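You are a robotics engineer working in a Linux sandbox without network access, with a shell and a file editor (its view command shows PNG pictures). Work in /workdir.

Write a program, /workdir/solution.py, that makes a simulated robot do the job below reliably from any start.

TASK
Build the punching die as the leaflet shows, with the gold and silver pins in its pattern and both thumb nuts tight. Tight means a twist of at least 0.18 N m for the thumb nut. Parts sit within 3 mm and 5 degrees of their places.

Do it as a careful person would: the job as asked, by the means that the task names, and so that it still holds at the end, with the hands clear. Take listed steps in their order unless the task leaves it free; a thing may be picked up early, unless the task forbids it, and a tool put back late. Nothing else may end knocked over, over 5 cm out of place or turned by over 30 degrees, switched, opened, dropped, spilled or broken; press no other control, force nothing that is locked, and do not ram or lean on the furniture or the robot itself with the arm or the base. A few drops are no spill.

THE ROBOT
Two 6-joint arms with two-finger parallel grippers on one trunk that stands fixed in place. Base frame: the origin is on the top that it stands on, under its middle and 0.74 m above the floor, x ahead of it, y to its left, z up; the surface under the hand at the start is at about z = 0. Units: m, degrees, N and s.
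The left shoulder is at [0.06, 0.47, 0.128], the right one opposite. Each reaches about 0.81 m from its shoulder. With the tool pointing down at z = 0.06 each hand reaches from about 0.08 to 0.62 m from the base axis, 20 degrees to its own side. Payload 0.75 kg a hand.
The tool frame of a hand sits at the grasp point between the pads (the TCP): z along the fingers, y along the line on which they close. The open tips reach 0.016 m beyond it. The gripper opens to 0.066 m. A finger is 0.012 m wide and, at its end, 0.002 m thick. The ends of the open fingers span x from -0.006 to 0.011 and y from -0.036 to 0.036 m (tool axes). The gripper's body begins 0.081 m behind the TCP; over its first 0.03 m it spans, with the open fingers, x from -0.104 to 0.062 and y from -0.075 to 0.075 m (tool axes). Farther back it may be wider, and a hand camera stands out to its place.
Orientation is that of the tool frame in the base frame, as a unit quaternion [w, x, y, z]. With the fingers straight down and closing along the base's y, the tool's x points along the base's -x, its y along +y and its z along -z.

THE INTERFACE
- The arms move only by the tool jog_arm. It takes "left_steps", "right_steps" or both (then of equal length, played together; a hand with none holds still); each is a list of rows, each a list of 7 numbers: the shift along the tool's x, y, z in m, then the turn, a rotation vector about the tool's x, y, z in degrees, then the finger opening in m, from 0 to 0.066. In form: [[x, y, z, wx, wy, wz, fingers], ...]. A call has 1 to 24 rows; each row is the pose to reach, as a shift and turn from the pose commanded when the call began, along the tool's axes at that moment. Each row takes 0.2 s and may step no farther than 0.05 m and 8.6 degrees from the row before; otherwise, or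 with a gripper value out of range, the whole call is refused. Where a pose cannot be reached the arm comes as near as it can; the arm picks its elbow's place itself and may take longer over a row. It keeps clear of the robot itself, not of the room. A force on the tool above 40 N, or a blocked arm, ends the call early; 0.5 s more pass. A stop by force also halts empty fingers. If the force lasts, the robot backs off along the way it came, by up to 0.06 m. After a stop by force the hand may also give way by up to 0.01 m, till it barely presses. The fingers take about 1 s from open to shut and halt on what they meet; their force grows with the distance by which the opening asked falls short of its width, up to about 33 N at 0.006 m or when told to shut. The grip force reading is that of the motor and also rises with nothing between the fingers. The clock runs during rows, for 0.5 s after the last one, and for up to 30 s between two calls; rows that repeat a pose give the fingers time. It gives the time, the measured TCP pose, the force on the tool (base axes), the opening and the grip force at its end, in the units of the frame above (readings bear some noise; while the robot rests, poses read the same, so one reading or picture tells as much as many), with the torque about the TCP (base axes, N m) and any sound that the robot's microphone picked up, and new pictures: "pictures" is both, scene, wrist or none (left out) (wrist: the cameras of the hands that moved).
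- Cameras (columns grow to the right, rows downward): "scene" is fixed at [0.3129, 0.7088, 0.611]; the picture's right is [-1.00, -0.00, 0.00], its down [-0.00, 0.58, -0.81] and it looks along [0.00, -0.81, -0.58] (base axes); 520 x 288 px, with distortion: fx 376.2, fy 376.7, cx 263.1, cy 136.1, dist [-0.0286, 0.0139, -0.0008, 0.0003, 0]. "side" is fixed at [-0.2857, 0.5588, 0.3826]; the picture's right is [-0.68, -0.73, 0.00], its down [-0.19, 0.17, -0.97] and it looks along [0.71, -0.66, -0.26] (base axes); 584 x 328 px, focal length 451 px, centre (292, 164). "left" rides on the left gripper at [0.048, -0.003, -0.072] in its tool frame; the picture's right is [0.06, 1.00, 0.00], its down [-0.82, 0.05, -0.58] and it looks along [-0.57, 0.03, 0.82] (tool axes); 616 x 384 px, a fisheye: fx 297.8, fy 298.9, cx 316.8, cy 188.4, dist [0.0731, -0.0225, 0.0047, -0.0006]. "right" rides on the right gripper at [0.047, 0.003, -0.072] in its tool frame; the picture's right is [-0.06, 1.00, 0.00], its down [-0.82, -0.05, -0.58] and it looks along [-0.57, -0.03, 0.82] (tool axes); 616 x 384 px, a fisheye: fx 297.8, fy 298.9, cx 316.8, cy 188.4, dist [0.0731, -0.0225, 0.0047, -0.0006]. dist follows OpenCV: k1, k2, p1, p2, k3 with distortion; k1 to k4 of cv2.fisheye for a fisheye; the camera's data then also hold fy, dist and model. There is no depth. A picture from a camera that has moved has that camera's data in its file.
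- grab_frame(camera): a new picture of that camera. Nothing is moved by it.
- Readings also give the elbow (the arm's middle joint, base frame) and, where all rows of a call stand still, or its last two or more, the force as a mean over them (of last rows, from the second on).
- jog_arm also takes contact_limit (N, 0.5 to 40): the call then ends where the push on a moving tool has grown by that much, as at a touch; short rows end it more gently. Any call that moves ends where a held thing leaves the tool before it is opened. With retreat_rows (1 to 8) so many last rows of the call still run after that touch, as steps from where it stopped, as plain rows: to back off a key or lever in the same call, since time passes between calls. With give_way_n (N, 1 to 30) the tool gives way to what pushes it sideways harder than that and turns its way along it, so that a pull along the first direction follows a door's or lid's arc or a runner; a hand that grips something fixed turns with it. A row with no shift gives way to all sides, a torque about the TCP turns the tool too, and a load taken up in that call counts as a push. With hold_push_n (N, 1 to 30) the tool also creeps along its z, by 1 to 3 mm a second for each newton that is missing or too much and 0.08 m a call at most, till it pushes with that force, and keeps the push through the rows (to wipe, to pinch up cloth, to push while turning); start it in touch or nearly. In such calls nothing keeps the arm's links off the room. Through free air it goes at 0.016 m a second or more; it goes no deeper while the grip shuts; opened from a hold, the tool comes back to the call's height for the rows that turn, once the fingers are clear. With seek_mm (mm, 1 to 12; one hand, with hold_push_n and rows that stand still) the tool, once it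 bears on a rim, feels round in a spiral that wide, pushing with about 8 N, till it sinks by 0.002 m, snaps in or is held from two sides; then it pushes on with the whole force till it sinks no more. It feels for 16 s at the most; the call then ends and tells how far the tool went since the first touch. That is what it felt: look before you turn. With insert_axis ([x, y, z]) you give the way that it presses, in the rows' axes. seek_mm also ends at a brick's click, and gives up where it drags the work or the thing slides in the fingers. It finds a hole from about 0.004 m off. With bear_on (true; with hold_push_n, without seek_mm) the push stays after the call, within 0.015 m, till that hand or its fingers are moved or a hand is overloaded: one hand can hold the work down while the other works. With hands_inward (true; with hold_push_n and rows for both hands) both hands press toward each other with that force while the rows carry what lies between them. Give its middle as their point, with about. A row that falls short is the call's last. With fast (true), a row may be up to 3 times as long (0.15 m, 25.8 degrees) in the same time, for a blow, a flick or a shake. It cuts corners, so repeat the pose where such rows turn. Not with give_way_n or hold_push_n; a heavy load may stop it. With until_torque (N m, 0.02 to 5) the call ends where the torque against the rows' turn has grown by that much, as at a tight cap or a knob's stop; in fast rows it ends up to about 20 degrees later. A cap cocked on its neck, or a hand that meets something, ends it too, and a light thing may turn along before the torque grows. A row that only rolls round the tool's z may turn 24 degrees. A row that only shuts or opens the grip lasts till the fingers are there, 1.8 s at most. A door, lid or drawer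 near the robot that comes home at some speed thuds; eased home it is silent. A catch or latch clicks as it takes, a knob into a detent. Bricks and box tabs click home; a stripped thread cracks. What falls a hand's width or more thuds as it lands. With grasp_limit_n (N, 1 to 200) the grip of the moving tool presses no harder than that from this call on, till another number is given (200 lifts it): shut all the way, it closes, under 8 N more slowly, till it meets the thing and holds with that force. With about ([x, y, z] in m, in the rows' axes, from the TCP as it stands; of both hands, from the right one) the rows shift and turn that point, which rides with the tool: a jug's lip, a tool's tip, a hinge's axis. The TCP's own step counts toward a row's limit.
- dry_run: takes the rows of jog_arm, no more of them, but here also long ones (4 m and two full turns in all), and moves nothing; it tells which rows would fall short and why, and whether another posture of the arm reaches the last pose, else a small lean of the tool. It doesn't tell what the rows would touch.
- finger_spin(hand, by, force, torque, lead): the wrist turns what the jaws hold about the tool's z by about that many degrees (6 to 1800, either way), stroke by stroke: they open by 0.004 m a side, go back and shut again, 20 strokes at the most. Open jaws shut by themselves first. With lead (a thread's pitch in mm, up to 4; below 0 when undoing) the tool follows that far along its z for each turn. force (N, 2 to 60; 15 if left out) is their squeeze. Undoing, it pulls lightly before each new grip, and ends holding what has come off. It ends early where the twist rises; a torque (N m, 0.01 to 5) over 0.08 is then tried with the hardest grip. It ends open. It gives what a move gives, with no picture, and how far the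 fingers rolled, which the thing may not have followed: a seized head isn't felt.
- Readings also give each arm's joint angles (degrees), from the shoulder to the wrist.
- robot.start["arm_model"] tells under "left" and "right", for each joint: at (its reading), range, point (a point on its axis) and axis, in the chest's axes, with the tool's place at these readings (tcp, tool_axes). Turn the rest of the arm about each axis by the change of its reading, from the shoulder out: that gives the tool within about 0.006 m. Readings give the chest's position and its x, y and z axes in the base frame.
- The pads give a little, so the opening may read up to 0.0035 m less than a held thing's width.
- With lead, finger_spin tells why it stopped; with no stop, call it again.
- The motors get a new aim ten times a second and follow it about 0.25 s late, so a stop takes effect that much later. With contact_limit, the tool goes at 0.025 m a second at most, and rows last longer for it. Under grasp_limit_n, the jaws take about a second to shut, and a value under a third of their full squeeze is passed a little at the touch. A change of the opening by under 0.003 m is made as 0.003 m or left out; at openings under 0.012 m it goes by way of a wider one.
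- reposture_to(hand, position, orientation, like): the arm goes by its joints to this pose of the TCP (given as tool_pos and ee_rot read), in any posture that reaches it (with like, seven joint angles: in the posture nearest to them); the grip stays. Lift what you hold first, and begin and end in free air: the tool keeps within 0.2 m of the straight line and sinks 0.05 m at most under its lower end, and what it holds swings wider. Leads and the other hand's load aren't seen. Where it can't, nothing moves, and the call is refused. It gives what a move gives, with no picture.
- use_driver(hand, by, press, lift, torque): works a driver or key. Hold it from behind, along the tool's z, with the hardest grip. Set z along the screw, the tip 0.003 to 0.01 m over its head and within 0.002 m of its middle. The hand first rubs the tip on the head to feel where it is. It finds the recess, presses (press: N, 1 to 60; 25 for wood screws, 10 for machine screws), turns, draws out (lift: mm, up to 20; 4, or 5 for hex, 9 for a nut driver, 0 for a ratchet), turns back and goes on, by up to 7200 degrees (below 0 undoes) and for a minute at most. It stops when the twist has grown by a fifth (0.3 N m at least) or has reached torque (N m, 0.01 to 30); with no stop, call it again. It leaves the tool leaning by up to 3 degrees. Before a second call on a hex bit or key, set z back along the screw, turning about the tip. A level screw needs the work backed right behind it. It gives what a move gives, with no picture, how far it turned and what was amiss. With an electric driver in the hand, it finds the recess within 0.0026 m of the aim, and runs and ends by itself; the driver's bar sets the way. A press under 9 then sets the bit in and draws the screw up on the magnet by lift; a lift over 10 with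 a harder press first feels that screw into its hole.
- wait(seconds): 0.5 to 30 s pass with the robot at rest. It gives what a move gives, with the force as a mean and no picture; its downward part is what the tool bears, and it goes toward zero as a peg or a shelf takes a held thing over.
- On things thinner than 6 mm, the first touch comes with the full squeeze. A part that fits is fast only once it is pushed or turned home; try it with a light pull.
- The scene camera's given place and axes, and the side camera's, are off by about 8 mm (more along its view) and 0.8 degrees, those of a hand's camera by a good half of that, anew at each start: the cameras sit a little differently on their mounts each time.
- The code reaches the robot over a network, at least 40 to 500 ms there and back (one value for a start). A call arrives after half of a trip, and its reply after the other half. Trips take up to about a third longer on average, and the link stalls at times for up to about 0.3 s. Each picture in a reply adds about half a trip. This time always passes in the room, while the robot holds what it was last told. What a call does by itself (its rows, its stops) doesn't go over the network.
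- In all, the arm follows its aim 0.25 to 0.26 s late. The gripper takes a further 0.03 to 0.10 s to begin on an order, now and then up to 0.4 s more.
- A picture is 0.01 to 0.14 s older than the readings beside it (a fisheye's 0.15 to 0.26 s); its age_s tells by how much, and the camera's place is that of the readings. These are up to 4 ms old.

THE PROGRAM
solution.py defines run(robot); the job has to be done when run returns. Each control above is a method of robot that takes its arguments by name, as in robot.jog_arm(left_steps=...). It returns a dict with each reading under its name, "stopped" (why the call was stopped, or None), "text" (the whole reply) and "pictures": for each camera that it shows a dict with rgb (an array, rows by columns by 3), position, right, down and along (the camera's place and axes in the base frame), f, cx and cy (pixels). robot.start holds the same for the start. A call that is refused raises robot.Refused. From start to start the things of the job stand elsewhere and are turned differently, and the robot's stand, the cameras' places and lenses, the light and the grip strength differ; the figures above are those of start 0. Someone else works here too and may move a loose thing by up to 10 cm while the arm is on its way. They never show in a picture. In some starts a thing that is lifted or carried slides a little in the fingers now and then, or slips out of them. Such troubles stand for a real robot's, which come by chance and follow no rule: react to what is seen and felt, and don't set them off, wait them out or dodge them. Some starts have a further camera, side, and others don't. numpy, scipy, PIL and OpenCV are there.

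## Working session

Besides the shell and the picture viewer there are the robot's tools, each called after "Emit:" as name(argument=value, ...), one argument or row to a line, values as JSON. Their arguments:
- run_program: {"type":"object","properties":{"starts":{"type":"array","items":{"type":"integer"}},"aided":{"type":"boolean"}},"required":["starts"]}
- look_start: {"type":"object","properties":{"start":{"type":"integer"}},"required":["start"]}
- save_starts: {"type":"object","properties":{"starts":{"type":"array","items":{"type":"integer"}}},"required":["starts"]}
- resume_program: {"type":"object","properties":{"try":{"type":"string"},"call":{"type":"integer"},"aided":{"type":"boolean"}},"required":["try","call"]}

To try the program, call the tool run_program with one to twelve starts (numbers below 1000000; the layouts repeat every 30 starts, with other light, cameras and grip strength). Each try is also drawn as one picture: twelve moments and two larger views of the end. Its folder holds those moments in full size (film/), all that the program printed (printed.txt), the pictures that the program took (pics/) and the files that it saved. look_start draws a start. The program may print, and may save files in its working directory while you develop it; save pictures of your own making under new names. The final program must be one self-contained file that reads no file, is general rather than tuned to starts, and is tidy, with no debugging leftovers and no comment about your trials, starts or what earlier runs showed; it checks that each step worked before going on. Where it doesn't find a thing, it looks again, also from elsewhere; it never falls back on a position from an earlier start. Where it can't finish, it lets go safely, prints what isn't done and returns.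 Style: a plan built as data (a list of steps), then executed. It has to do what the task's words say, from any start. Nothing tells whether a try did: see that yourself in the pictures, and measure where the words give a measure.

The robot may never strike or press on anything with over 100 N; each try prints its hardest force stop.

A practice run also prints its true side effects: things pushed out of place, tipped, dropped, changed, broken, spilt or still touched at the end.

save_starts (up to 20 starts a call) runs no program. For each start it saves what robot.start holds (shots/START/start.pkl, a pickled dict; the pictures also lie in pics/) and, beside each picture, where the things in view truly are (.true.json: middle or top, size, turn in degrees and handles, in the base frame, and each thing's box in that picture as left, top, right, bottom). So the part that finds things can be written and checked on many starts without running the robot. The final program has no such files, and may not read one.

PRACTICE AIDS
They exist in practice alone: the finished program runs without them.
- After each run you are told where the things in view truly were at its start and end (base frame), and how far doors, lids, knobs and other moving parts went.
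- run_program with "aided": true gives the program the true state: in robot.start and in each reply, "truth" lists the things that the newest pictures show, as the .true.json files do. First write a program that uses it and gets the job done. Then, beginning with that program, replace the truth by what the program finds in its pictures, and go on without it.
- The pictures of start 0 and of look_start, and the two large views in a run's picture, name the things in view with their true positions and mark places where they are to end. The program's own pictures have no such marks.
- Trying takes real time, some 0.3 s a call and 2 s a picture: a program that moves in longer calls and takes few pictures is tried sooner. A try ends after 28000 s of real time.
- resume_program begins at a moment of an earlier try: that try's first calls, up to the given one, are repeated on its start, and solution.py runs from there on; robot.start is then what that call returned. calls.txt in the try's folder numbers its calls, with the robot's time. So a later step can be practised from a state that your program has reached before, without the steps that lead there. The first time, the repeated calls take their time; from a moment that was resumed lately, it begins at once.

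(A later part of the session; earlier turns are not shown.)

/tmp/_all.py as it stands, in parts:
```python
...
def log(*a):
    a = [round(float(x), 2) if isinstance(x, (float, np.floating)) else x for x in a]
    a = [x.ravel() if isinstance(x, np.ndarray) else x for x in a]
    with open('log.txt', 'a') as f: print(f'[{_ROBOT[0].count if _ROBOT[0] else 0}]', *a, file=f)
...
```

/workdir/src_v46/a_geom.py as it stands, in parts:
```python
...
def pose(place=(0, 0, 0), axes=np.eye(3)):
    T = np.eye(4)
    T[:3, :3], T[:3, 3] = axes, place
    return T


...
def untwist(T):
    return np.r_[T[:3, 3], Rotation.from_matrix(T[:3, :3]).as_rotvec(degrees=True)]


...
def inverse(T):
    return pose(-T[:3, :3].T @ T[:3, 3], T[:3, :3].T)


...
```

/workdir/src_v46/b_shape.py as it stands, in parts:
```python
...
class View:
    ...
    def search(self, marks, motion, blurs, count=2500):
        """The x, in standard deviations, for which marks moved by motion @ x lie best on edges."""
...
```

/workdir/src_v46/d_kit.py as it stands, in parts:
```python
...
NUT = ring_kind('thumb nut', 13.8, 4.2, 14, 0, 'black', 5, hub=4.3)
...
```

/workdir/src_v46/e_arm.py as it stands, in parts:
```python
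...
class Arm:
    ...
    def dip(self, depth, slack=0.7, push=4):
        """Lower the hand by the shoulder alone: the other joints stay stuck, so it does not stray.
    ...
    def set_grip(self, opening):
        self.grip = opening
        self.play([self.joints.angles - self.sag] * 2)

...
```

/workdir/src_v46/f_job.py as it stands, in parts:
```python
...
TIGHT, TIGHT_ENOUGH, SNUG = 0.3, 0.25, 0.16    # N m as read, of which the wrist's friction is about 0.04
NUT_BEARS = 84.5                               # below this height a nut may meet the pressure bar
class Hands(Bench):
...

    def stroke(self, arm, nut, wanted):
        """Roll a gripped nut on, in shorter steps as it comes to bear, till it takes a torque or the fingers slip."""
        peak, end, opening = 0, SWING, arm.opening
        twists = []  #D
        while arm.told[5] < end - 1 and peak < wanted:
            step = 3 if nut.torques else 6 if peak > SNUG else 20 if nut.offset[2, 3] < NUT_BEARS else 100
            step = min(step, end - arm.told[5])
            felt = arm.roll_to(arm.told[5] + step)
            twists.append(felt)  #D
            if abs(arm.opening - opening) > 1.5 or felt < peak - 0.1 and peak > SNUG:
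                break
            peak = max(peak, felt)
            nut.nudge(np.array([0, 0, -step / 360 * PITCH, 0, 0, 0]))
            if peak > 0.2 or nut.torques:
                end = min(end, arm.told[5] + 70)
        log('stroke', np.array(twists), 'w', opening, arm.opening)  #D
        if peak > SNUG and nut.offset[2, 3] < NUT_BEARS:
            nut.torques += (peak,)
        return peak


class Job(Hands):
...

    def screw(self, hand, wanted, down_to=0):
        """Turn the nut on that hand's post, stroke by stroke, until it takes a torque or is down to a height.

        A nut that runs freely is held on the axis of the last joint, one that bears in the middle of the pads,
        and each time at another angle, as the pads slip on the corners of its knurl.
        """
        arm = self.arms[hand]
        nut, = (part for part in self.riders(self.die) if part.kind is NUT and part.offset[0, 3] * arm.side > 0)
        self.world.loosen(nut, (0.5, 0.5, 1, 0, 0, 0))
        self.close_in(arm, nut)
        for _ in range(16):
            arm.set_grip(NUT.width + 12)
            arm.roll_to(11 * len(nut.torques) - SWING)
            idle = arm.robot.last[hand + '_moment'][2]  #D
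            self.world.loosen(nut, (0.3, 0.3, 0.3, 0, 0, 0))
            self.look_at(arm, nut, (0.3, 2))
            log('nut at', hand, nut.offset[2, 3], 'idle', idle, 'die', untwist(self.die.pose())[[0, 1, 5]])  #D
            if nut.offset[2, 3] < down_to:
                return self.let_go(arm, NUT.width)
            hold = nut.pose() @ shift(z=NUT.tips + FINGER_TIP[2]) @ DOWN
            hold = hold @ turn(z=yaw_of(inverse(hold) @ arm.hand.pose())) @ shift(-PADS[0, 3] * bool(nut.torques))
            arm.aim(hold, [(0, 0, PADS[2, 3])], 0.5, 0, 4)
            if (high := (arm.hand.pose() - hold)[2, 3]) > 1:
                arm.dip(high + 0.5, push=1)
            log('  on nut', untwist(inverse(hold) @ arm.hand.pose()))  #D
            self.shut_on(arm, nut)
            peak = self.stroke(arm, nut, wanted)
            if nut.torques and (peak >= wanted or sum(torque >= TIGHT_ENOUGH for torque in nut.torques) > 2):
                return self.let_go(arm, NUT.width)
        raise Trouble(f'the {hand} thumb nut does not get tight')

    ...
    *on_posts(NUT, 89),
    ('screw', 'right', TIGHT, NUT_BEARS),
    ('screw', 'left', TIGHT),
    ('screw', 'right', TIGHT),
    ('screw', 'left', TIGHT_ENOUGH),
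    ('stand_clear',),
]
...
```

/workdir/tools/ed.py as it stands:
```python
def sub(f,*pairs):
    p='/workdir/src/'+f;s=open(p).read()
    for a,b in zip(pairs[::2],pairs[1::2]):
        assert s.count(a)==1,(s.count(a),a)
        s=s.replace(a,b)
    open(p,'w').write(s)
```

```bash
cd /workdir && ./build.py final && python3 tools/lint.py; wc solution.py; awk 'length>120' solution.py; sed -n 1,262p solution.py
```

```text
unused globals ['run']
Trouble unused methods []
Shape unused methods []
View unused methods []
Frame unused methods []
Joints unused methods []
Thing unused methods []
Marks unused methods []
World unused methods []
Kind unused methods []
Arm unused methods []
Bench unused methods []
Hands unused methods []
Job unused methods []
attrs stored never loaded set()
 1517  9756 77461 solution.py
"""Build the punching die of the leaflet with two soft arms and their hand cameras.

Lengths are in mm and angles in degrees; only the calls to the robot use metres.
A pose is a 4 x 4 matrix, a twist is a small shift followed by a rotation vector.
"""
from itertools import product

import cv2
import numpy as np
from scipy.spatial.transform import Rotation

DEG = np.pi / 180


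class Trouble(Exception):
    """A step cannot be finished."""


# ---------------------------------------------------------------- poses

def pose(place=(0, 0, 0), axes=np.eye(3)):
    T = np.eye(4)
    T[:3, :3], T[:3, 3] = axes, place
    return T


def twist(x):
    return pose(x[:3], cv2.Rodrigues(np.asarray(x[3:], float) * DEG)[0])


def untwist(T):
    return np.r_[T[:3, 3], Rotation.from_matrix(T[:3, :3]).as_rotvec(degrees=True)]


def shift(x=0, y=0, z=0):
    return pose((x, y, z))


def turn(x=0, y=0, z=0):
    return twist((0, 0, 0, x, y, z))


def flat(x, y, z, yaw=0):
    return twist((x, y, z, 0, 0, yaw))


def yaw_of(T):
    return np.arctan2(T[1, 0], T[0, 0]) / DEG


def lean_of(T):
    return np.arccos(np.clip(T[2, 2], -1, 1)) / DEG


def inverse(T):
    return pose(-T[:3, :3].T @ T[:3, 3], T[:3, :3].T)


def carry(T, points):
    return np.asarray(points, float) @ T[:3, :3].T + T[:3, 3]


def adjoint(T):
    """Matrix that takes a twist of frame T to the same motion in T's parent frame."""
    A = np.zeros((6, 6))
    A[:3, :3] = A[3:, 3:] = T[:3, :3]
    A[:3, 3:] = np.cross(T[:3, 3], T[:3, :3].T).T * DEG
    return A


def between(start, end, part):
    axes = (start @ twist(untwist(inverse(start) @ end) * part))[:3, :3]
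    return pose(start[:3, 3] + (end[:3, 3] - start[:3, 3]) * part, axes)


DOWN = turn(y=180)


# ---------------------------------------------------------------- the arm's links

UPPER_ARM, FOREARM, WRIST_TO_TOOL = np.array([59.55, 0, 300]), 300, 200
LINKS = ((shift(), 2), (shift(), 1), (shift(*UPPER_ARM) @ turn(y=-90), 1),
         (shift(x=FOREARM), 0), (shift(), 1), (shift(), 0))
FLANGE = shift(x=WRIST_TO_TOOL) @ turn(y=90)
JOINT_RANGE = np.array([[-75.5, -100, 18, -170, 8, -168], [75.5, 68, 172, 170, 122, 168]])
EASY_RANGE = np.array([[-68, -90, 50, -140, 38, -140], [68, 60, 155, 140, 108, 140]])


def chain(shoulder, angles):
    """The tool's pose, and the twist that each joint gives it per degree."""
    T, twists = shift(*shoulder), []
    for (link, axis), angle in zip(LINKS, angles):
        T = T @ link @ turn(*np.eye(3)[axis] * angle)
        twists.append(np.r_[np.cross(T[:3, 3], T[:3, axis]) * DEG, T[:3, axis]])
    return T @ FLANGE, np.array(twists).T


def joint_angles(shoulder, T):
    """Angles, elbow up, that put the tool at T; None beyond the arm's length."""
    wrist = T[:3, 3] - T[:3, 2] * WRIST_TO_TOOL - shoulder
    upper, span = np.linalg.norm(UPPER_ARM), np.linalg.norm(wrist)
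    if not 100 < span < upper + FOREARM:
        return None
    bend = np.arccos((span ** 2 - upper ** 2 - FOREARM ** 2) / (2 * upper * FOREARM)) / DEG
    rise = np.arccos((span ** 2 + upper ** 2 - FOREARM ** 2) / (2 * upper * span)) / DEG
    crank = np.arctan2(UPPER_ARM[0], UPPER_ARM[2]) / DEG
    yaw = np.arctan2(wrist[1], wrist[0]) / DEG
    lift = np.arccos(wrist[2] / span) / DEG - rise - crank
    forearm = turn(z=yaw) @ turn(y=lift + bend + crank - 90)
    rest = (inverse(forearm) @ T @ inverse(FLANGE))[:3, :3]
    return np.r_[yaw, lift, bend + crank, Rotation.from_matrix(rest).as_euler('XYX', degrees=True)]


# ---------------------------------------------------------------- shapes

class Shape:
    """Points along the edges of a body.

    boxes are (length, width, bottom, top), cylinders (x, y, radius, bottom, top) and
    their chamfers at the bottom and the top,
    holes and rims (x, y, radius, height); a hole is darker than the face around it.
    lines are (start, end, count) and show from all sides.
    """

    def __init__(self, boxes=(), cylinders=(), holes=(), rims=(), lines=()):
        self.boxes = np.array([[[-a / 2, -b / 2, c], [a / 2, b / 2, d]] for a, b, c, d in boxes])
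        self.cylinders, unit, rows, flanks = [], np.eye(3), [], []

        def add(points, step, face, other_face, dark=0):
            columns = [np.broadcast_to(v, points.shape) for v in (points, step, face, other_face)]
            rows.append(np.c_[(*columns, np.full(len(points), dark))])

        def line(start, end, count, face, other_face):
            step = np.subtract(end, start) / count
            add(start + step * (np.arange(count)[:, None] + 0.5), step, face, other_face)

        def circle(x, y, radius, z):
            count = int(np.clip(radius * 3.5, 16, 40))
            angle = np.arange(count) * 2 * np.pi / count
            out = np.c_[np.cos(angle), np.sin(angle), np.zeros(count)]
            return out * radius + (x, y, z), np.cross(unit[2], out) * radius * angle[1], out

        for box in self.boxes:
            for i, j, k in ((0, 1, 2), (1, 2, 0), (2, 0, 1)):
                for u, v in ((0, 0), (0, 1), (1, 0), (1, 1)):
                    start = unit[j] * box[u, j] + unit[k] * box[v, k]
                    line(start + unit[i] * box[0, i], start + unit[i] * box[1, i],
                         int(max(3, (box[1, i] - box[0, i]) / 4)),
                         unit[j] * (2 * u - 1), unit[k] * (2 * v - 1))
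        for x, y, radius, bottom, top, *chamfers in cylinders:
            for z, way, chamfer in zip((bottom, top), (-1, 1), chamfers):
                points, step, out = circle(x, y, radius, z - way * chamfer)
                add(points, step, out, way * unit[2] + out * (chamfer > 0))
                if chamfer:
                    points, step, out = circle(x, y, radius - chamfer, z)
                    add(points, step, way * unit[2], way * unit[2] + out)
            bottom, top = bottom + chamfers[0], top - chamfers[1]
            self.cylinders.append((x, y, radius, bottom, top))
            count = int(max(3, (top - bottom) / 1.5))
            step = (top - bottom) / count
            flanks += [(x, y, radius, bottom + step * (i + 0.5), step, side)
                       for i in range(count) for side in (-1, 1)]
        for dark, circles in enumerate((rims, holes)):
            for ring in circles:
                add(*circle(*ring)[:2], unit[2], unit[2], dark)
        for start, end, count in lines:
            line(start, end, count, unit[2], -unit[2])
        self.rows, self.flanks = np.vstack(rows), np.array(flanks).reshape(-1, 6)

    def outline(self, eye):
        """Edge points that face the eye, the step to the next point, and which lie on a hole."""
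        sight = eye - self.rows[:, :3]
        facing = np.maximum((sight * self.rows[:, 6:9]).sum(1), (sight * self.rows[:, 9:12]).sum(1))
        rows = self.rows[facing > 0.18 * np.linalg.norm(sight, axis=1)]
        x, y, radius, z, step, side = self.flanks.T
        reach = np.hypot(eye[0] - x, eye[1] - y) + 1e-9
        angle = np.arctan2(eye[1] - y, eye[0] - x) + side * np.arccos(np.minimum(radius / reach, 1))
        flanks = np.c_[x + radius * np.cos(angle), y + radius * np.sin(angle), z]
        return (np.vstack([rows[:, :3], flanks]), np.vstack([rows[:, 3:6], np.outer(step, (0, 0, 1))]),
                np.r_[rows[:, 12], 0 * z] > 0)

    def hides(self, points, eye, skin=0.15):
        """Which points cannot be seen from the eye because of this shape."""
        way, hidden = eye - points, np.zeros(len(points), bool)
        way[np.abs(way) < 1e-6] = 1e-6
        for low, high in self.boxes:
            a, b = (low + skin - points) / way, (high - skin - points) / way
            enter, leave = np.minimum(a, b).max(1), np.maximum(a, b).min(1)
            hidden |= (leave > np.maximum(enter, 0)) & (enter < 1)
        for x, y, radius, bottom, top in self.cylinders:
            off, square = points[:, :2] - (x, y), (way[:, :2] ** 2).sum(1)
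            middle = -(off * way[:, :2]).sum(1) / square
            half = np.sqrt(np.maximum(middle ** 2 - ((off ** 2).sum(1) - (radius - skin) ** 2) / square, 0))
            a, b = (bottom + skin - points[:, 2]) / way[:, 2], (top - skin - points[:, 2]) / way[:, 2]
            enter = np.maximum(middle - half, np.minimum(a, b))
            leave = np.minimum(middle + half, np.maximum(a, b))
            hidden |= (leave > np.maximum(enter, 0)) & (enter < 1)
        return hidden

    def distance(self, points):
        """How far the nearest of the points is from this shape; below zero inside it."""
        gaps = [np.maximum(low - points, points - high) for low, high in self.boxes]
        gaps += [np.c_[np.hypot(*(points[:, :2] - (x, y)).T) - radius,
                       np.maximum(bottom - points[:, 2], points[:, 2] - top)]
                 for x, y, radius, bottom, top in self.cylinders]
        return min((np.linalg.norm(np.maximum(g, 0), axis=1) + np.minimum(g.max(1), 0)).min() for g in gaps)


# Corners of the finger on the +y side in the tool frame, y counted from its pad.
FINGER_TIP = np.array([3.6, 0, 16])
FINGER = FINGER_TIP + np.array([[-25.17, 5.49, -56], [-4.87, -0.1, 0], [4.87, -0.05, 0],
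                                [4.87, 2.22, 0], [16.61, 26.78, -58]])


def finger_corners(opening):
    return [(FINGER + (0, opening / 2, 0)) * (1, side, 1) for side in (-1, 1)]


def gripper_points(opening):
    """Points over the fingers, the camera and the underside of the gripper, in the tool frame."""
    up, a, b, side = (v.ravel() for v in np.meshgrid((0, 6, 14, 24, 36, 50, 62, 76, 90), (0, 0.5, 1),
                                                     (0, 0.33, 0.67, 1), (-1, 1)))
    thickness = np.interp(up, (0, 55, 62), (2.2, 26, 42))
    fingers = np.c_[-4.9 - 0.36 * up + a * (9.8 + 0.56 * up), side * (opening / 2 + b * thickness), -up]
    camera = [(x, y, -84) for x in (30, 44, 58) for y in (-21, -7, 7, 21)]
    body = [(x, y, -97) for x in np.linspace(-108, 58, 12) for y in np.linspace(-75, 75, 11)]
    return np.vstack([fingers, camera, body]) + FINGER_TIP


def finger_shape(opening):
    lines = []
    for far, tip_far, tip_near, tip_outer, near in finger_corners(opening):
        for a, b, start, end, count in ((tip_outer, near, 0.03, 0.75, 40), (tip_far, far, 0.06, 0.75, 40),
                                        (tip_near, tip_far, 0.15, 0.85, 10)):
            lines.append((a + (b - a) * start, a + (b - a) * end, count))
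    return Shape(lines=lines)


# ---------------------------------------------------------------- pictures

class View:
    """One picture of a hand's fisheye camera; free marks what the fingers leave in sight."""

    def __init__(self, picture, camera):
        self.image = picture['rgb'].astype(np.float32)
        self.height, self.width = self.image.shape[:2]
        self.focal = np.array([picture['f'], picture['fy']])
        self.centre = np.array([picture['cx'], picture['cy']])
        self.lens = np.r_[np.array(picture['dist'])[::-1], 1]
        self.camera, self.free, self.layers = camera, np.ones((self.height, self.width), bool), {}

    def project(self, points):
        """Pixels of points given in the camera's frame."""
        off = np.hypot(points[..., 0], points[..., 1]) + 1e-9
        angle = np.arctan2(off, points[..., 2])
        bent = angle * np.polyval(self.lens, np.minimum(angle, 1.5) ** 2)
        return points[..., :2] * (bent / off)[..., None] * self.focal + self.centre

    def pixels(self, points):
        return self.project(carry(inverse(self.camera.pose()), points))

    def shows(self, pixels, behind_fingers=True):
```

```bash
cd /workdir && cat > /tmp/t.py <<'E'
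import glob,re,numpy as np
for d in sorted(glob.glob('runs/047_start*')+glob.glob('runs/036_start*')):
    free={'left':[],'right':[]};last={};hand=None
    for l in open(d+'/log.txt'):
        if 'nut at' in l: w=l.split();hand=w[3];z=float(w[4])
        if '] stroke' in l:
            t=np.array(re.search(r'stroke \[(.*?)\]',l)[1].split(),float)
            if z>86: free[hand]+=list(t)
            last.setdefault(hand,[]).append(t.max())
    print(d[5:],*(f'{h} free {np.median(v):.2f} (max {np.max(v):.2f}) last peaks {np.round(last[h][-3:],2)}' for h,v in free.items() if v))
E
python3 /tmp/t.py
```

```text
036_start137 left free 0.04 (max 0.06) last peaks [0.11 0.32 0.25] right free 0.03 (max 0.09) last peaks [0.09 0.12 0.32]
036_start142 left free 0.05 (max 0.07) last peaks [0.2  0.23 0.25] right free 0.05 (max 0.08) last peaks [0.07 0.08 0.31]
036_start143 left free 0.04 (max 0.07) last peaks [0.08 0.32 0.33] right free 0.05 (max 0.07) last peaks [0.08 0.14 0.3 ]
036_start146 left free 0.04 (max 0.05) last peaks [0.08 0.32 0.36] right free 0.06 (max 0.09) last peaks [0.04 0.11 0.3 ]
036_start147 left free 0.05 (max 0.07) last peaks [0.32 0.23 0.35] right free 0.05 (max 0.06) last peaks [0.08 0.11 0.32]
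036_start148 left free 0.04 (max 0.10) last peaks [0.08 0.31 0.37] right free 0.04 (max 0.07) last peaks [0.08 0.12 0.35]
036_start149 left free 0.05 (max 0.09) last peaks [0.11 0.33 0.33] right free 0.04 (max 0.07) last peaks [0.09 0.08 0.31]
036_start150 left free 0.05 (max 0.06) last peaks [0.09 0.31 0.29] right free 0.06 (max 0.10) last peaks [0.04 0.13 0.3 ]
036_start151 left free 0.03 (max 0.07) last peaks [0.12 0.33 0.4 ] right free 0.03 (max 0.07) last peaks [0.07 0.06 0.32]
036_start152 left free 0.03 (max 0.06) last peaks [0.11 0.32 0.32] right free 0.05 (max 0.07) last peaks [0.07 0.12 0.32]
036_start153 left free 0.06 (max 0.10) last peaks [0.09 0.35 0.26] right free 0.04 (max 0.08) last peaks [0.1  0.11 0.31]
036_start154 left free 0.04 (max 0.06) last peaks [0.11 0.33 0.29] right free 0.04 (max 0.08) last peaks [0.11 0.26 0.3 ]
047_start238 left free 0.06 (max 0.09) last peaks [0.11 0.32 0.26] right free 0.04 (max 0.06) last peaks [0.09 0.13 0.32]
047_start239 left free 0.04 (max 0.08) last peaks [0.08 0.33 0.38] right free 0.04 (max 0.07) last peaks [0.07 0.11 0.32]
047_start240 left free 0.05 (max 0.09) last peaks [0.11 0.3  0.4 ] right free 0.04 (max 0.10) last peaks [0.08 0.11 0.33]
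047_start241 left free 0.04 (max 0.07) last peaks [0.11 0.32 0.27] right free 0.05 (max 0.09) last peaks [0.07 0.14 0.31]
047_start242 left free 0.03 (max 0.05) last peaks [0.33 0.19 0.3 ] right free 0.03 (max 0.07) last peaks [0.05 0.06 0.35]
047_start243 left free 0.04 (max 0.07) last peaks [0.12 0.3  0.32] right free 0.04 (max 0.09) last peaks [0.1  0.12 0.31]
047_start244 left free 0.04 (max 0.08) last peaks [0.15 0.32 0.27] right free 0.05 (max 0.08) last peaks [0.07 0.09 0.31]
047_start245 left free 0.06 (max 0.09) last peaks [0.1  0.31 0.35] right free 0.05 (max 0.09) last peaks [0.08 0.09 0.3 ]
047_start246 left free 0.04 (max 0.06) last peaks [0.1  0.31 0.37] right free 0.04 (max 0.07) last peaks [0.06 0.12 0.33]
047_start247 left free 0.06 (max 0.08) last peaks [0.09 0.3  0.28] right free 0.04 (max 0.07) last peaks [0.03 0.08 0.35]
047_start248 left free 0.04 (max 0.10) last peaks [0.08 0.3  0.29] right free 0.04 (max 0.07) last peaks [0.08 0.12 0.32]
047_start249 left free 0.07 (max 0.08) last peaks [0.1  0.31 0.3 ] right free 0.04 (max 0.09) last peaks [0.06 0.11 0.32]
```

```bash
cd /workdir && for d in runs/047_start* runs/036_start142 runs/036_start137; do echo "${d:5}"; awk '/STEP 28/{p=1} /STEP 29/{print "  -- right"} /STEP 30/{print "  -- left again"} p&&/stroke/' $d/log.txt | sed 's/.*stroke//; s/ w .*//' | tr -s ' ' | awk '/--/{printf "%s\n", last; print; last=""; next} {last=$0; if (f) print} /left again/{f=1}  END{print last}' | cut -c1-200; done 2>&1 | head -90
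```

```text
047_start238
 [0.13 0.17 0.13 0.17 0.17 0.22 0.18 0.18 0.21 0.2 0.29 0.26 0.32]
 -- right
 [0.09 0.1 0.11 0.12 0.11 0.14 0.13 0.22 0.21 0.23 0.29 0.21 0.28 0.24 0.28 0.32]
 -- left again
 [0.26]
047_start239
 [0.07 0.14 0.15 0.16 0.18 0.21 0.24 0.27 0.27 0.33]
 -- right
 [0.12 0.12 0.09 0.11 0.13 0.13 0.17 0.14 0.13 0.14 0.15 0.14 0.18 0.2 0.17 0.2 0.24 0.22 0.25 0.32]
 -- left again
 [0.38]
047_start240
 [0.05 0.12 0.14 0.15 0.2 0.24 0.23 0.27 0.26 0.3 ]
 -- right
 [0.06 0.1 0.09 0.13 0.16 0.18 0.17 0.15 0.17 0.18 0.27 0.19 0.23 0.22 0.22 0.26 0.28 0.29 0.33]
 -- left again
 [0.4]
047_start241
 [0.15 0.1 0.11 0.2 0.17 0.23 0.23 0.26 0.27 0.26 0.32]
 -- right
 [0.1 0.08 0.06 0.11 0.13 0.17 0.12 0.15 0.19 0.2 0.19 0.19 0.2 0.21 0.19 0.26 0.21 0.23 0.28 0.31]
 -- left again
 [0.27]
047_start242
 [0.14 0.15 0.18 0.2 0.2 0.24 0.25 0.33]
 -- right
 [0.08 0.11 0.1 0.08 0.16 0.12 0.16 0.17 0.14 0.12 0.19 0.19 0.19 0.23 0.21 0.25 0.3 0.35]
 -- left again
 [0.18 0.3 ]
047_start243
 [0.11 0.11 0.13 0.18 0.16 0.15 0.16 0.18 0.2 0.23 0.25 0.27 0.29 0.3 ]
 -- right
 [0.13 0.06 0.09 0.15 0.17 0.14 0.14 0.17 0.15 0.18 0.18 0.17 0.16 0.18 0.22 0.18 0.15 0.21 0.22 0.24 0.26 0.3 0.27 0.31]
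 -- left again
 [0.16 0.32]
047_start244
 [0.17 0.14 0.15 0.18 0.18 0.17 0.14 0.22 0.21 0.27 0.27 0.26 0.32]
 -- right
 [0.09 0.06 0.08 0.08 0.05 0.1 0.16 0.09 0.13 0.14 0.15 0.17 0.11 0.17 0.2 0.19 0.21 0.22 0.25 0.27 0.31]
 -- left again
 [0.17 0.18 0.11 0.1 0.15 0.27]
047_start245
 [0.08 0.12 0.17 0.14 0.19 0.2 0.22 0.24 0.19 0.31]
 -- right
 [0.05 0.05 0.11 0.07 0.1 0.1 0.13 0.11 0.17 0.17 0.18 0.2 0.23 0.26 0.28 0.3 ]
 -- left again
 [0.35]
047_start246
 [0.11 0.08 0.13 0.15 0.19 0.21 0.22 0.25 0.25 0.31]
 -- right
 [0.11 0.1 0.09 0.1 0.13 0.15 0.17 0.19 0.2 0.23 0.2 0.28 0.26 0.25 0.26 0.33]
 -- left again
 [0.37]
047_start247
 [0.16 0.12 0.14 0.16 0.17 0.17 0.19 0.19 0.2 0.27 0.22 0.25 0.3 ]
 -- right
 [0.05 0.03 0.04 0.08 0.11 0.1 0.12 0.15 0.23 0.21 0.26 0.29 0.35]
 -- left again
 [0.28]
047_start248
 [0.11 0.08 0.11 0.16 0.18 0.15 0.21 0.16 0.23 0.23 0.23 0.3 ]
 -- right
 [0.11 0.09 0.14 0.12 0.17 0.11 0.2 0.13 0.17 0.19 0.16 0.15 0.23 0.17 0.22 0.22 0.24 0.21 0.26 0.22 0.26 0.32]
 -- left again
 [0.29]
047_start249
 [0.15 0.15 0.15 0.22 0.23 0.23 0.26 0.3 0.31]
 -- right
 [0.1 0.11 0.14 0.1 0.15 0.17 0.13 0.18 0.21 0.24 0.21 0.19 0.18 0.2 0.25 0.26 0.29 0.28 0.32]
 -- left again
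 [0.16 0.3 ]
036_start142
 [0.49]
 -- right
 [0.03 0.06 0.08 0.11 0.07 0.06 0.06 0.13 0.12 0.17 0.22 0.23 0.31]
 -- left again
 [0.18 0.18 0.14 0.16 0.19 0.23 0.18 0.21 0.2 0.23 0.25]
036_start137
 [0.1 0.15 0.13 0.18 0.22 0.22 0.26 0.21 0.25 0.28 0.32]
 -- right
 [0.06 0.1 0.08 0.13 0.13 0.16 0.13 0.18 0.15 0.2 0.22 0.21 0.19 0.24 0.23 0.18 0.27 0.24 0.29 0.26 0.3 0.32]
 -- left again
 [0.25]
```

```bash
cd /workdir && awk '/STEP 28/{p=1} p' runs/036_start142/log.txt | grep 'STEP\|stroke\|nut at\|on nut\|grip' | tail -42 | head -24 | tr -s ' ' | cut -c1-170; echo; for d in runs/036_start* runs/047_start* runs/035_start*; do grep -H 'stroke' $d/log.txt | python3 -c "
import sys,re
for l in sys.stdin:
    t=[float(x) for x in re.search(r'stroke \[(.*?)\]',l)[1].split()]
    if len(t)>0 and max([t[0]-.1]+[b-a for a,b in zip(t,t[1:])])>0.13 and '] stroke' in l: print(l.split('/')[1],l.split(':')[1].split()[0],t)
"; done | cut -c1-170
```

```text
[854] on nut [-0.12 0.16 -0.18 -0.55 -0.85 -0.06]
[855] grip 26.8
[858] stroke [0.05 0.05 0.04] w 26.8 26.7
[861] nut at left 86.95 idle -0.01 die [298.18 -25.31 89.98]
[861] on nut [ 0.59 -0.07 -0.95 -0.49 -0.75 -0. ]
[862] grip 26.6
[865] stroke [0.04 0.05 0. ] w 26.6 26.2
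[868] nut at left 85.73 idle 0.0 die [298.33 -25.28 89.98]
[873] on nut [ 0.75 -0.29 0.44 -0.71 -0.79 -0.05]
[874] grip 26.2
[877] stroke [0.05 0.03 0.06] w 26.2 26.1
[880] nut at left 84.59 idle -0.02 die [298.51 -25.22 89.97]
[884] on nut [ 0.54 -0.55 -0.75 -0.83 -0.85 -0.06]
[885] grip 26.2
[896] stroke [-0.01 0.03 0.03 0.05 0.06 0.03 0.01 0.03 0.08 0.03 0.03] w 26.2 26.1
[899] nut at left 83.87 idle -0.02 die [298.35 -25.36 90.01]
[902] on nut [ 0.59 0.07 -0.05 -1.21 -0.89 -0.02]
[903] grip 26.2
[918] stroke [0.07 0.07 0.02 0.05 0.05 0.03 0.08 0.04 0.04 0.07 0.06 0.04 0.08 0.04 0.07] w 26.2 26.1
[921] nut at left 82.97 idle 0.01 die [298.31 -25.31 90.02]
[925] on nut [ 0.42 -0.53 4.55 -1.2 -0.47 0.34]
[926] grip 26.1
[927] stroke [0.49] w 26.1 26.9
[929] STEP 29 screw right 0.3 t 1584.8 real 1811.43 10:41:18

036_start137 [926] [0.25]
036_start142 [927] [0.49]
036_start143 [925] [0.33]
036_start146 [975] [0.36]
036_start148 [951] [0.37]
036_start149 [897] [0.33]
036_start151 [956] [0.15, 0.08, 0.03, 0.18, 0.19, 0.4]
036_start152 [919] [0.32]
036_start153 [905] [0.26]
047_start238 [955] [0.26]
047_start239 [890] [0.38]
047_start240 [938] [0.4]
047_start241 [901] [0.27]
047_start243 [940] [0.16, 0.32]
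047_start245 [930] [0.35]
047_start246 [931] [0.37]
047_start247 [907] [0.28]
047_start248 [899] [0.29]
047_start249 [889] [0.16, 0.3]
035_start134 [917] [0.33]
035_start135 [918] [0.32]
035_start136 [937] [0.38]
035_start139 [943] [0.3]
035_start140 [902] [0.05, 0.19, 0.23, 0.32]
035_start141 [865] [0.28, 0.27, 0.19, 0.23, 0.15]
035_start141 [961] [0.17, 0.25, 0.39]
035_start144 [880] [0.42]
```

```bash
cd /workdir && awk '{n=substr($1,2)+0; if(n>=919&&n<=927) print}' runs/036_start142/log.txt | tr -s ' ' | cut -c1-150; cat runs/036_start*/log.txt runs/047_start*/log.txt | grep 'on nut' | python3 -c "
import sys,re,numpy as np
a=np.array([[float(x) for x in re.search(r'on nut \[(.*?)\]',l)[1].split()] for l in sys.stdin]);print(len(a));np.set_printoptions(precision=2,suppress=True)
print(np.percentile(a,[0,1,5,50,95,99,100],axis=0));print(np.sort(a[:,2])[-15:])"; cat runs/036_start*/log.txt runs/047_start*/log.txt | grep 'closed in' | python3 -c "
import sys,re,numpy as np
a=np.array([[float(x) for x in re.search(r'closed in \[(.*?)\]',l)[1].split()] for l in sys.stdin]);print(len(a));np.set_printoptions(precision=2,suppress=True)
print(np.percentile(a,[0,1,5,50,95,99,100],axis=0))"
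```

```text
[921] fit#236 die:0.87 pressu:0.85 thumb :0.81 prior 0.4 n 133
[921] nut at left 82.97 idle 0.01 die [298.31 -25.31 90.02]
[921] aim [-0.58 -0.07 0. -1.03 -1.34 -0.01] 0.34
[921] step [ 0. 0. 0. -0.14 0. 0. ]
[922] aim [ 0.99 1.1 -0. -0.76 -1.74 -0.02] 0.59
[922] step [0. 0. 0. 0.4 0.09 0.06]
[923] aim [ 0.59 -0.16 0. -1.05 -1.67 0.38] 0.47
[923] step [ 0. 0. 0. 0.12 -0.13 0. ]
[924] aim [-0.49 0.65 0. -0.87 -1.41 0.45] 0.75
[924] step [ 0. -0.64 1.13 0. -1.24 -0.08]
[925] on nut [ 0.42 -0.53 4.55 -1.2 -0.47 0.34]
[926] grip 26.1
[927] stroke [0.49] w 26.1 26.9
388
[[-1.34 -1.64 -1.46 -1.75 -1.85 -1.21]
 [-0.7  -1.25 -1.17 -1.65 -1.78 -0.38]
 [-0.38 -0.79 -0.95 -1.31 -1.43 -0.2 ]
 [ 0.29 -0.17  0.12 -0.25 -0.5   0.  ]
 [ 1.08  0.43  1.85  0.55  0.32  0.17]
 [ 1.67  0.78  2.76  0.82  0.79  0.5 ]
 [ 2.58  1.12  4.55  1.12  0.98  0.77]]
[1.92 1.92 1.92 1.98 1.99 2.18 2.36 2.46 2.46 2.54 2.75 2.82 2.85 3.13
 4.55]
585
[[-2.29 -1.52 -0.94 -0.82 -1.01 -1.1 ]
 [-1.29 -1.16 -0.76 -0.58 -0.45 -0.57]
 [-0.86 -0.83 -0.51 -0.36 -0.26 -0.35]
 [ 0.14 -0.03  0.51  0.    0.16  0.  ]
 [ 1.26  0.64  2.62  0.39  0.66  0.33]
 [ 2.03  1.05  3.69  0.64  0.85  0.74]
 [ 3.93  1.83  4.13  0.83  1.04  1.67]]
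```

```bash
cd /workdir && grep -l -i 'crack' runs/*/log.txt | head -3; cat runs/047_start*/log.txt | grep TEXT | sed 's/^[^ ]* //' | grep -v 'reposture_to' | sed 's/row [0-9]*//g' | cut -c1-140 | sort | uniq -c | sort -rn | head; python3 - <<'E'
import sys;sys.path.insert(0,'tools')
from ed import sub
sub('f_job.py',
"def stroke(self, arm, nut, wanted):","def stroke(self, arm, nut):",
"in shorter steps as it comes to bear, till it takes a torque or the fingers slip.","in shorter steps as it comes to bear, till it is tight or the fingers slip.",
"and peak < wanted:","and peak < TIGHT:",
"def screw(self, hand, wanted, down_to=0):","def screw(self, hand, down_to=0):",
"stroke by stroke, until it takes a torque or is down to a height.","stroke by stroke, until it is tight or is down to a height.",
'''        and each time at another angle, as the pads slip on the corners of its knurl.
''','''        and each time at another angle, as the pads slip on the corners of its knurl.
        Fingers that have sunk too low are set anew: they would catch on the pressure bar and feign a torque.
''',
"        for _ in range(16):\n            arm.set_grip(NUT","        for _ in range(20):\n            arm.set_grip(NUT",
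'''            if (high := (arm.hand.pose() - hold)[2, 3]) > 1:
                arm.dip(high + 0.5, push=1)
            log('  on nut', untwist(inverse(hold) @ arm.hand.pose()))  #D
''','''            if (high := (arm.hand.pose() - hold)[2, 3]) > 1:
                arm.dip(high + 0.5, push=1)
            log('  on nut', untwist(inverse(hold) @ arm.hand.pose()))  #D
            if (arm.hand.pose() - hold)[2, 3] < -2.7:
                continue
''',
"peak = self.stroke(arm, nut, wanted)","peak = self.stroke(arm, nut)",
"(peak >= wanted or","(peak >= TIGHT or",
'''    ('screw', 'right', TIGHT, NUT_BEARS),
    ('screw', 'left', TIGHT),
    ('screw', 'right', TIGHT),
    ('screw', 'left', TIGHT_ENOUGH),
''','''    ('screw', 'right', NUT_BEARS),
    *(('screw', hand) for hand in ('left', 'right', 'left', 'right')),     # the second round checks the first
''')
E
./build.py resume 47/244 28; ./build.py resume 36/142 28
```

```text
      3 TEXT jog_arm {'pictures': 'none'} ['stopped in  (left hand): the held thing left the tool; the commanded pose is now the measured one'] stop
      1 TEXT jog_arm {'pictures': 'none'} ['stopped in  (right hand): the held thing left the tool; the commanded pose is now the measured one'] sto
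resume 047_start244 call 722
resume 036_start142 call 826
```

```bash
cd /workdir; timeout 500 python3 dev/dry.py 3 2>&1 | tail -3 | cut -c1-200; ./build.py; grep -n '^RESUME\|^LAST\|^STRESS' solution.py
```

```text
3 ok 724 202 1330 [(6.4, 'thread pressure bar '), (8.4, 'thread silver pin le')] ['229.9  -29.66  -', '229.89   0.35  -', '229.89 -29.66  -']
1611:STRESS = False
1639:RESUME = None
1640:LAST = None
```

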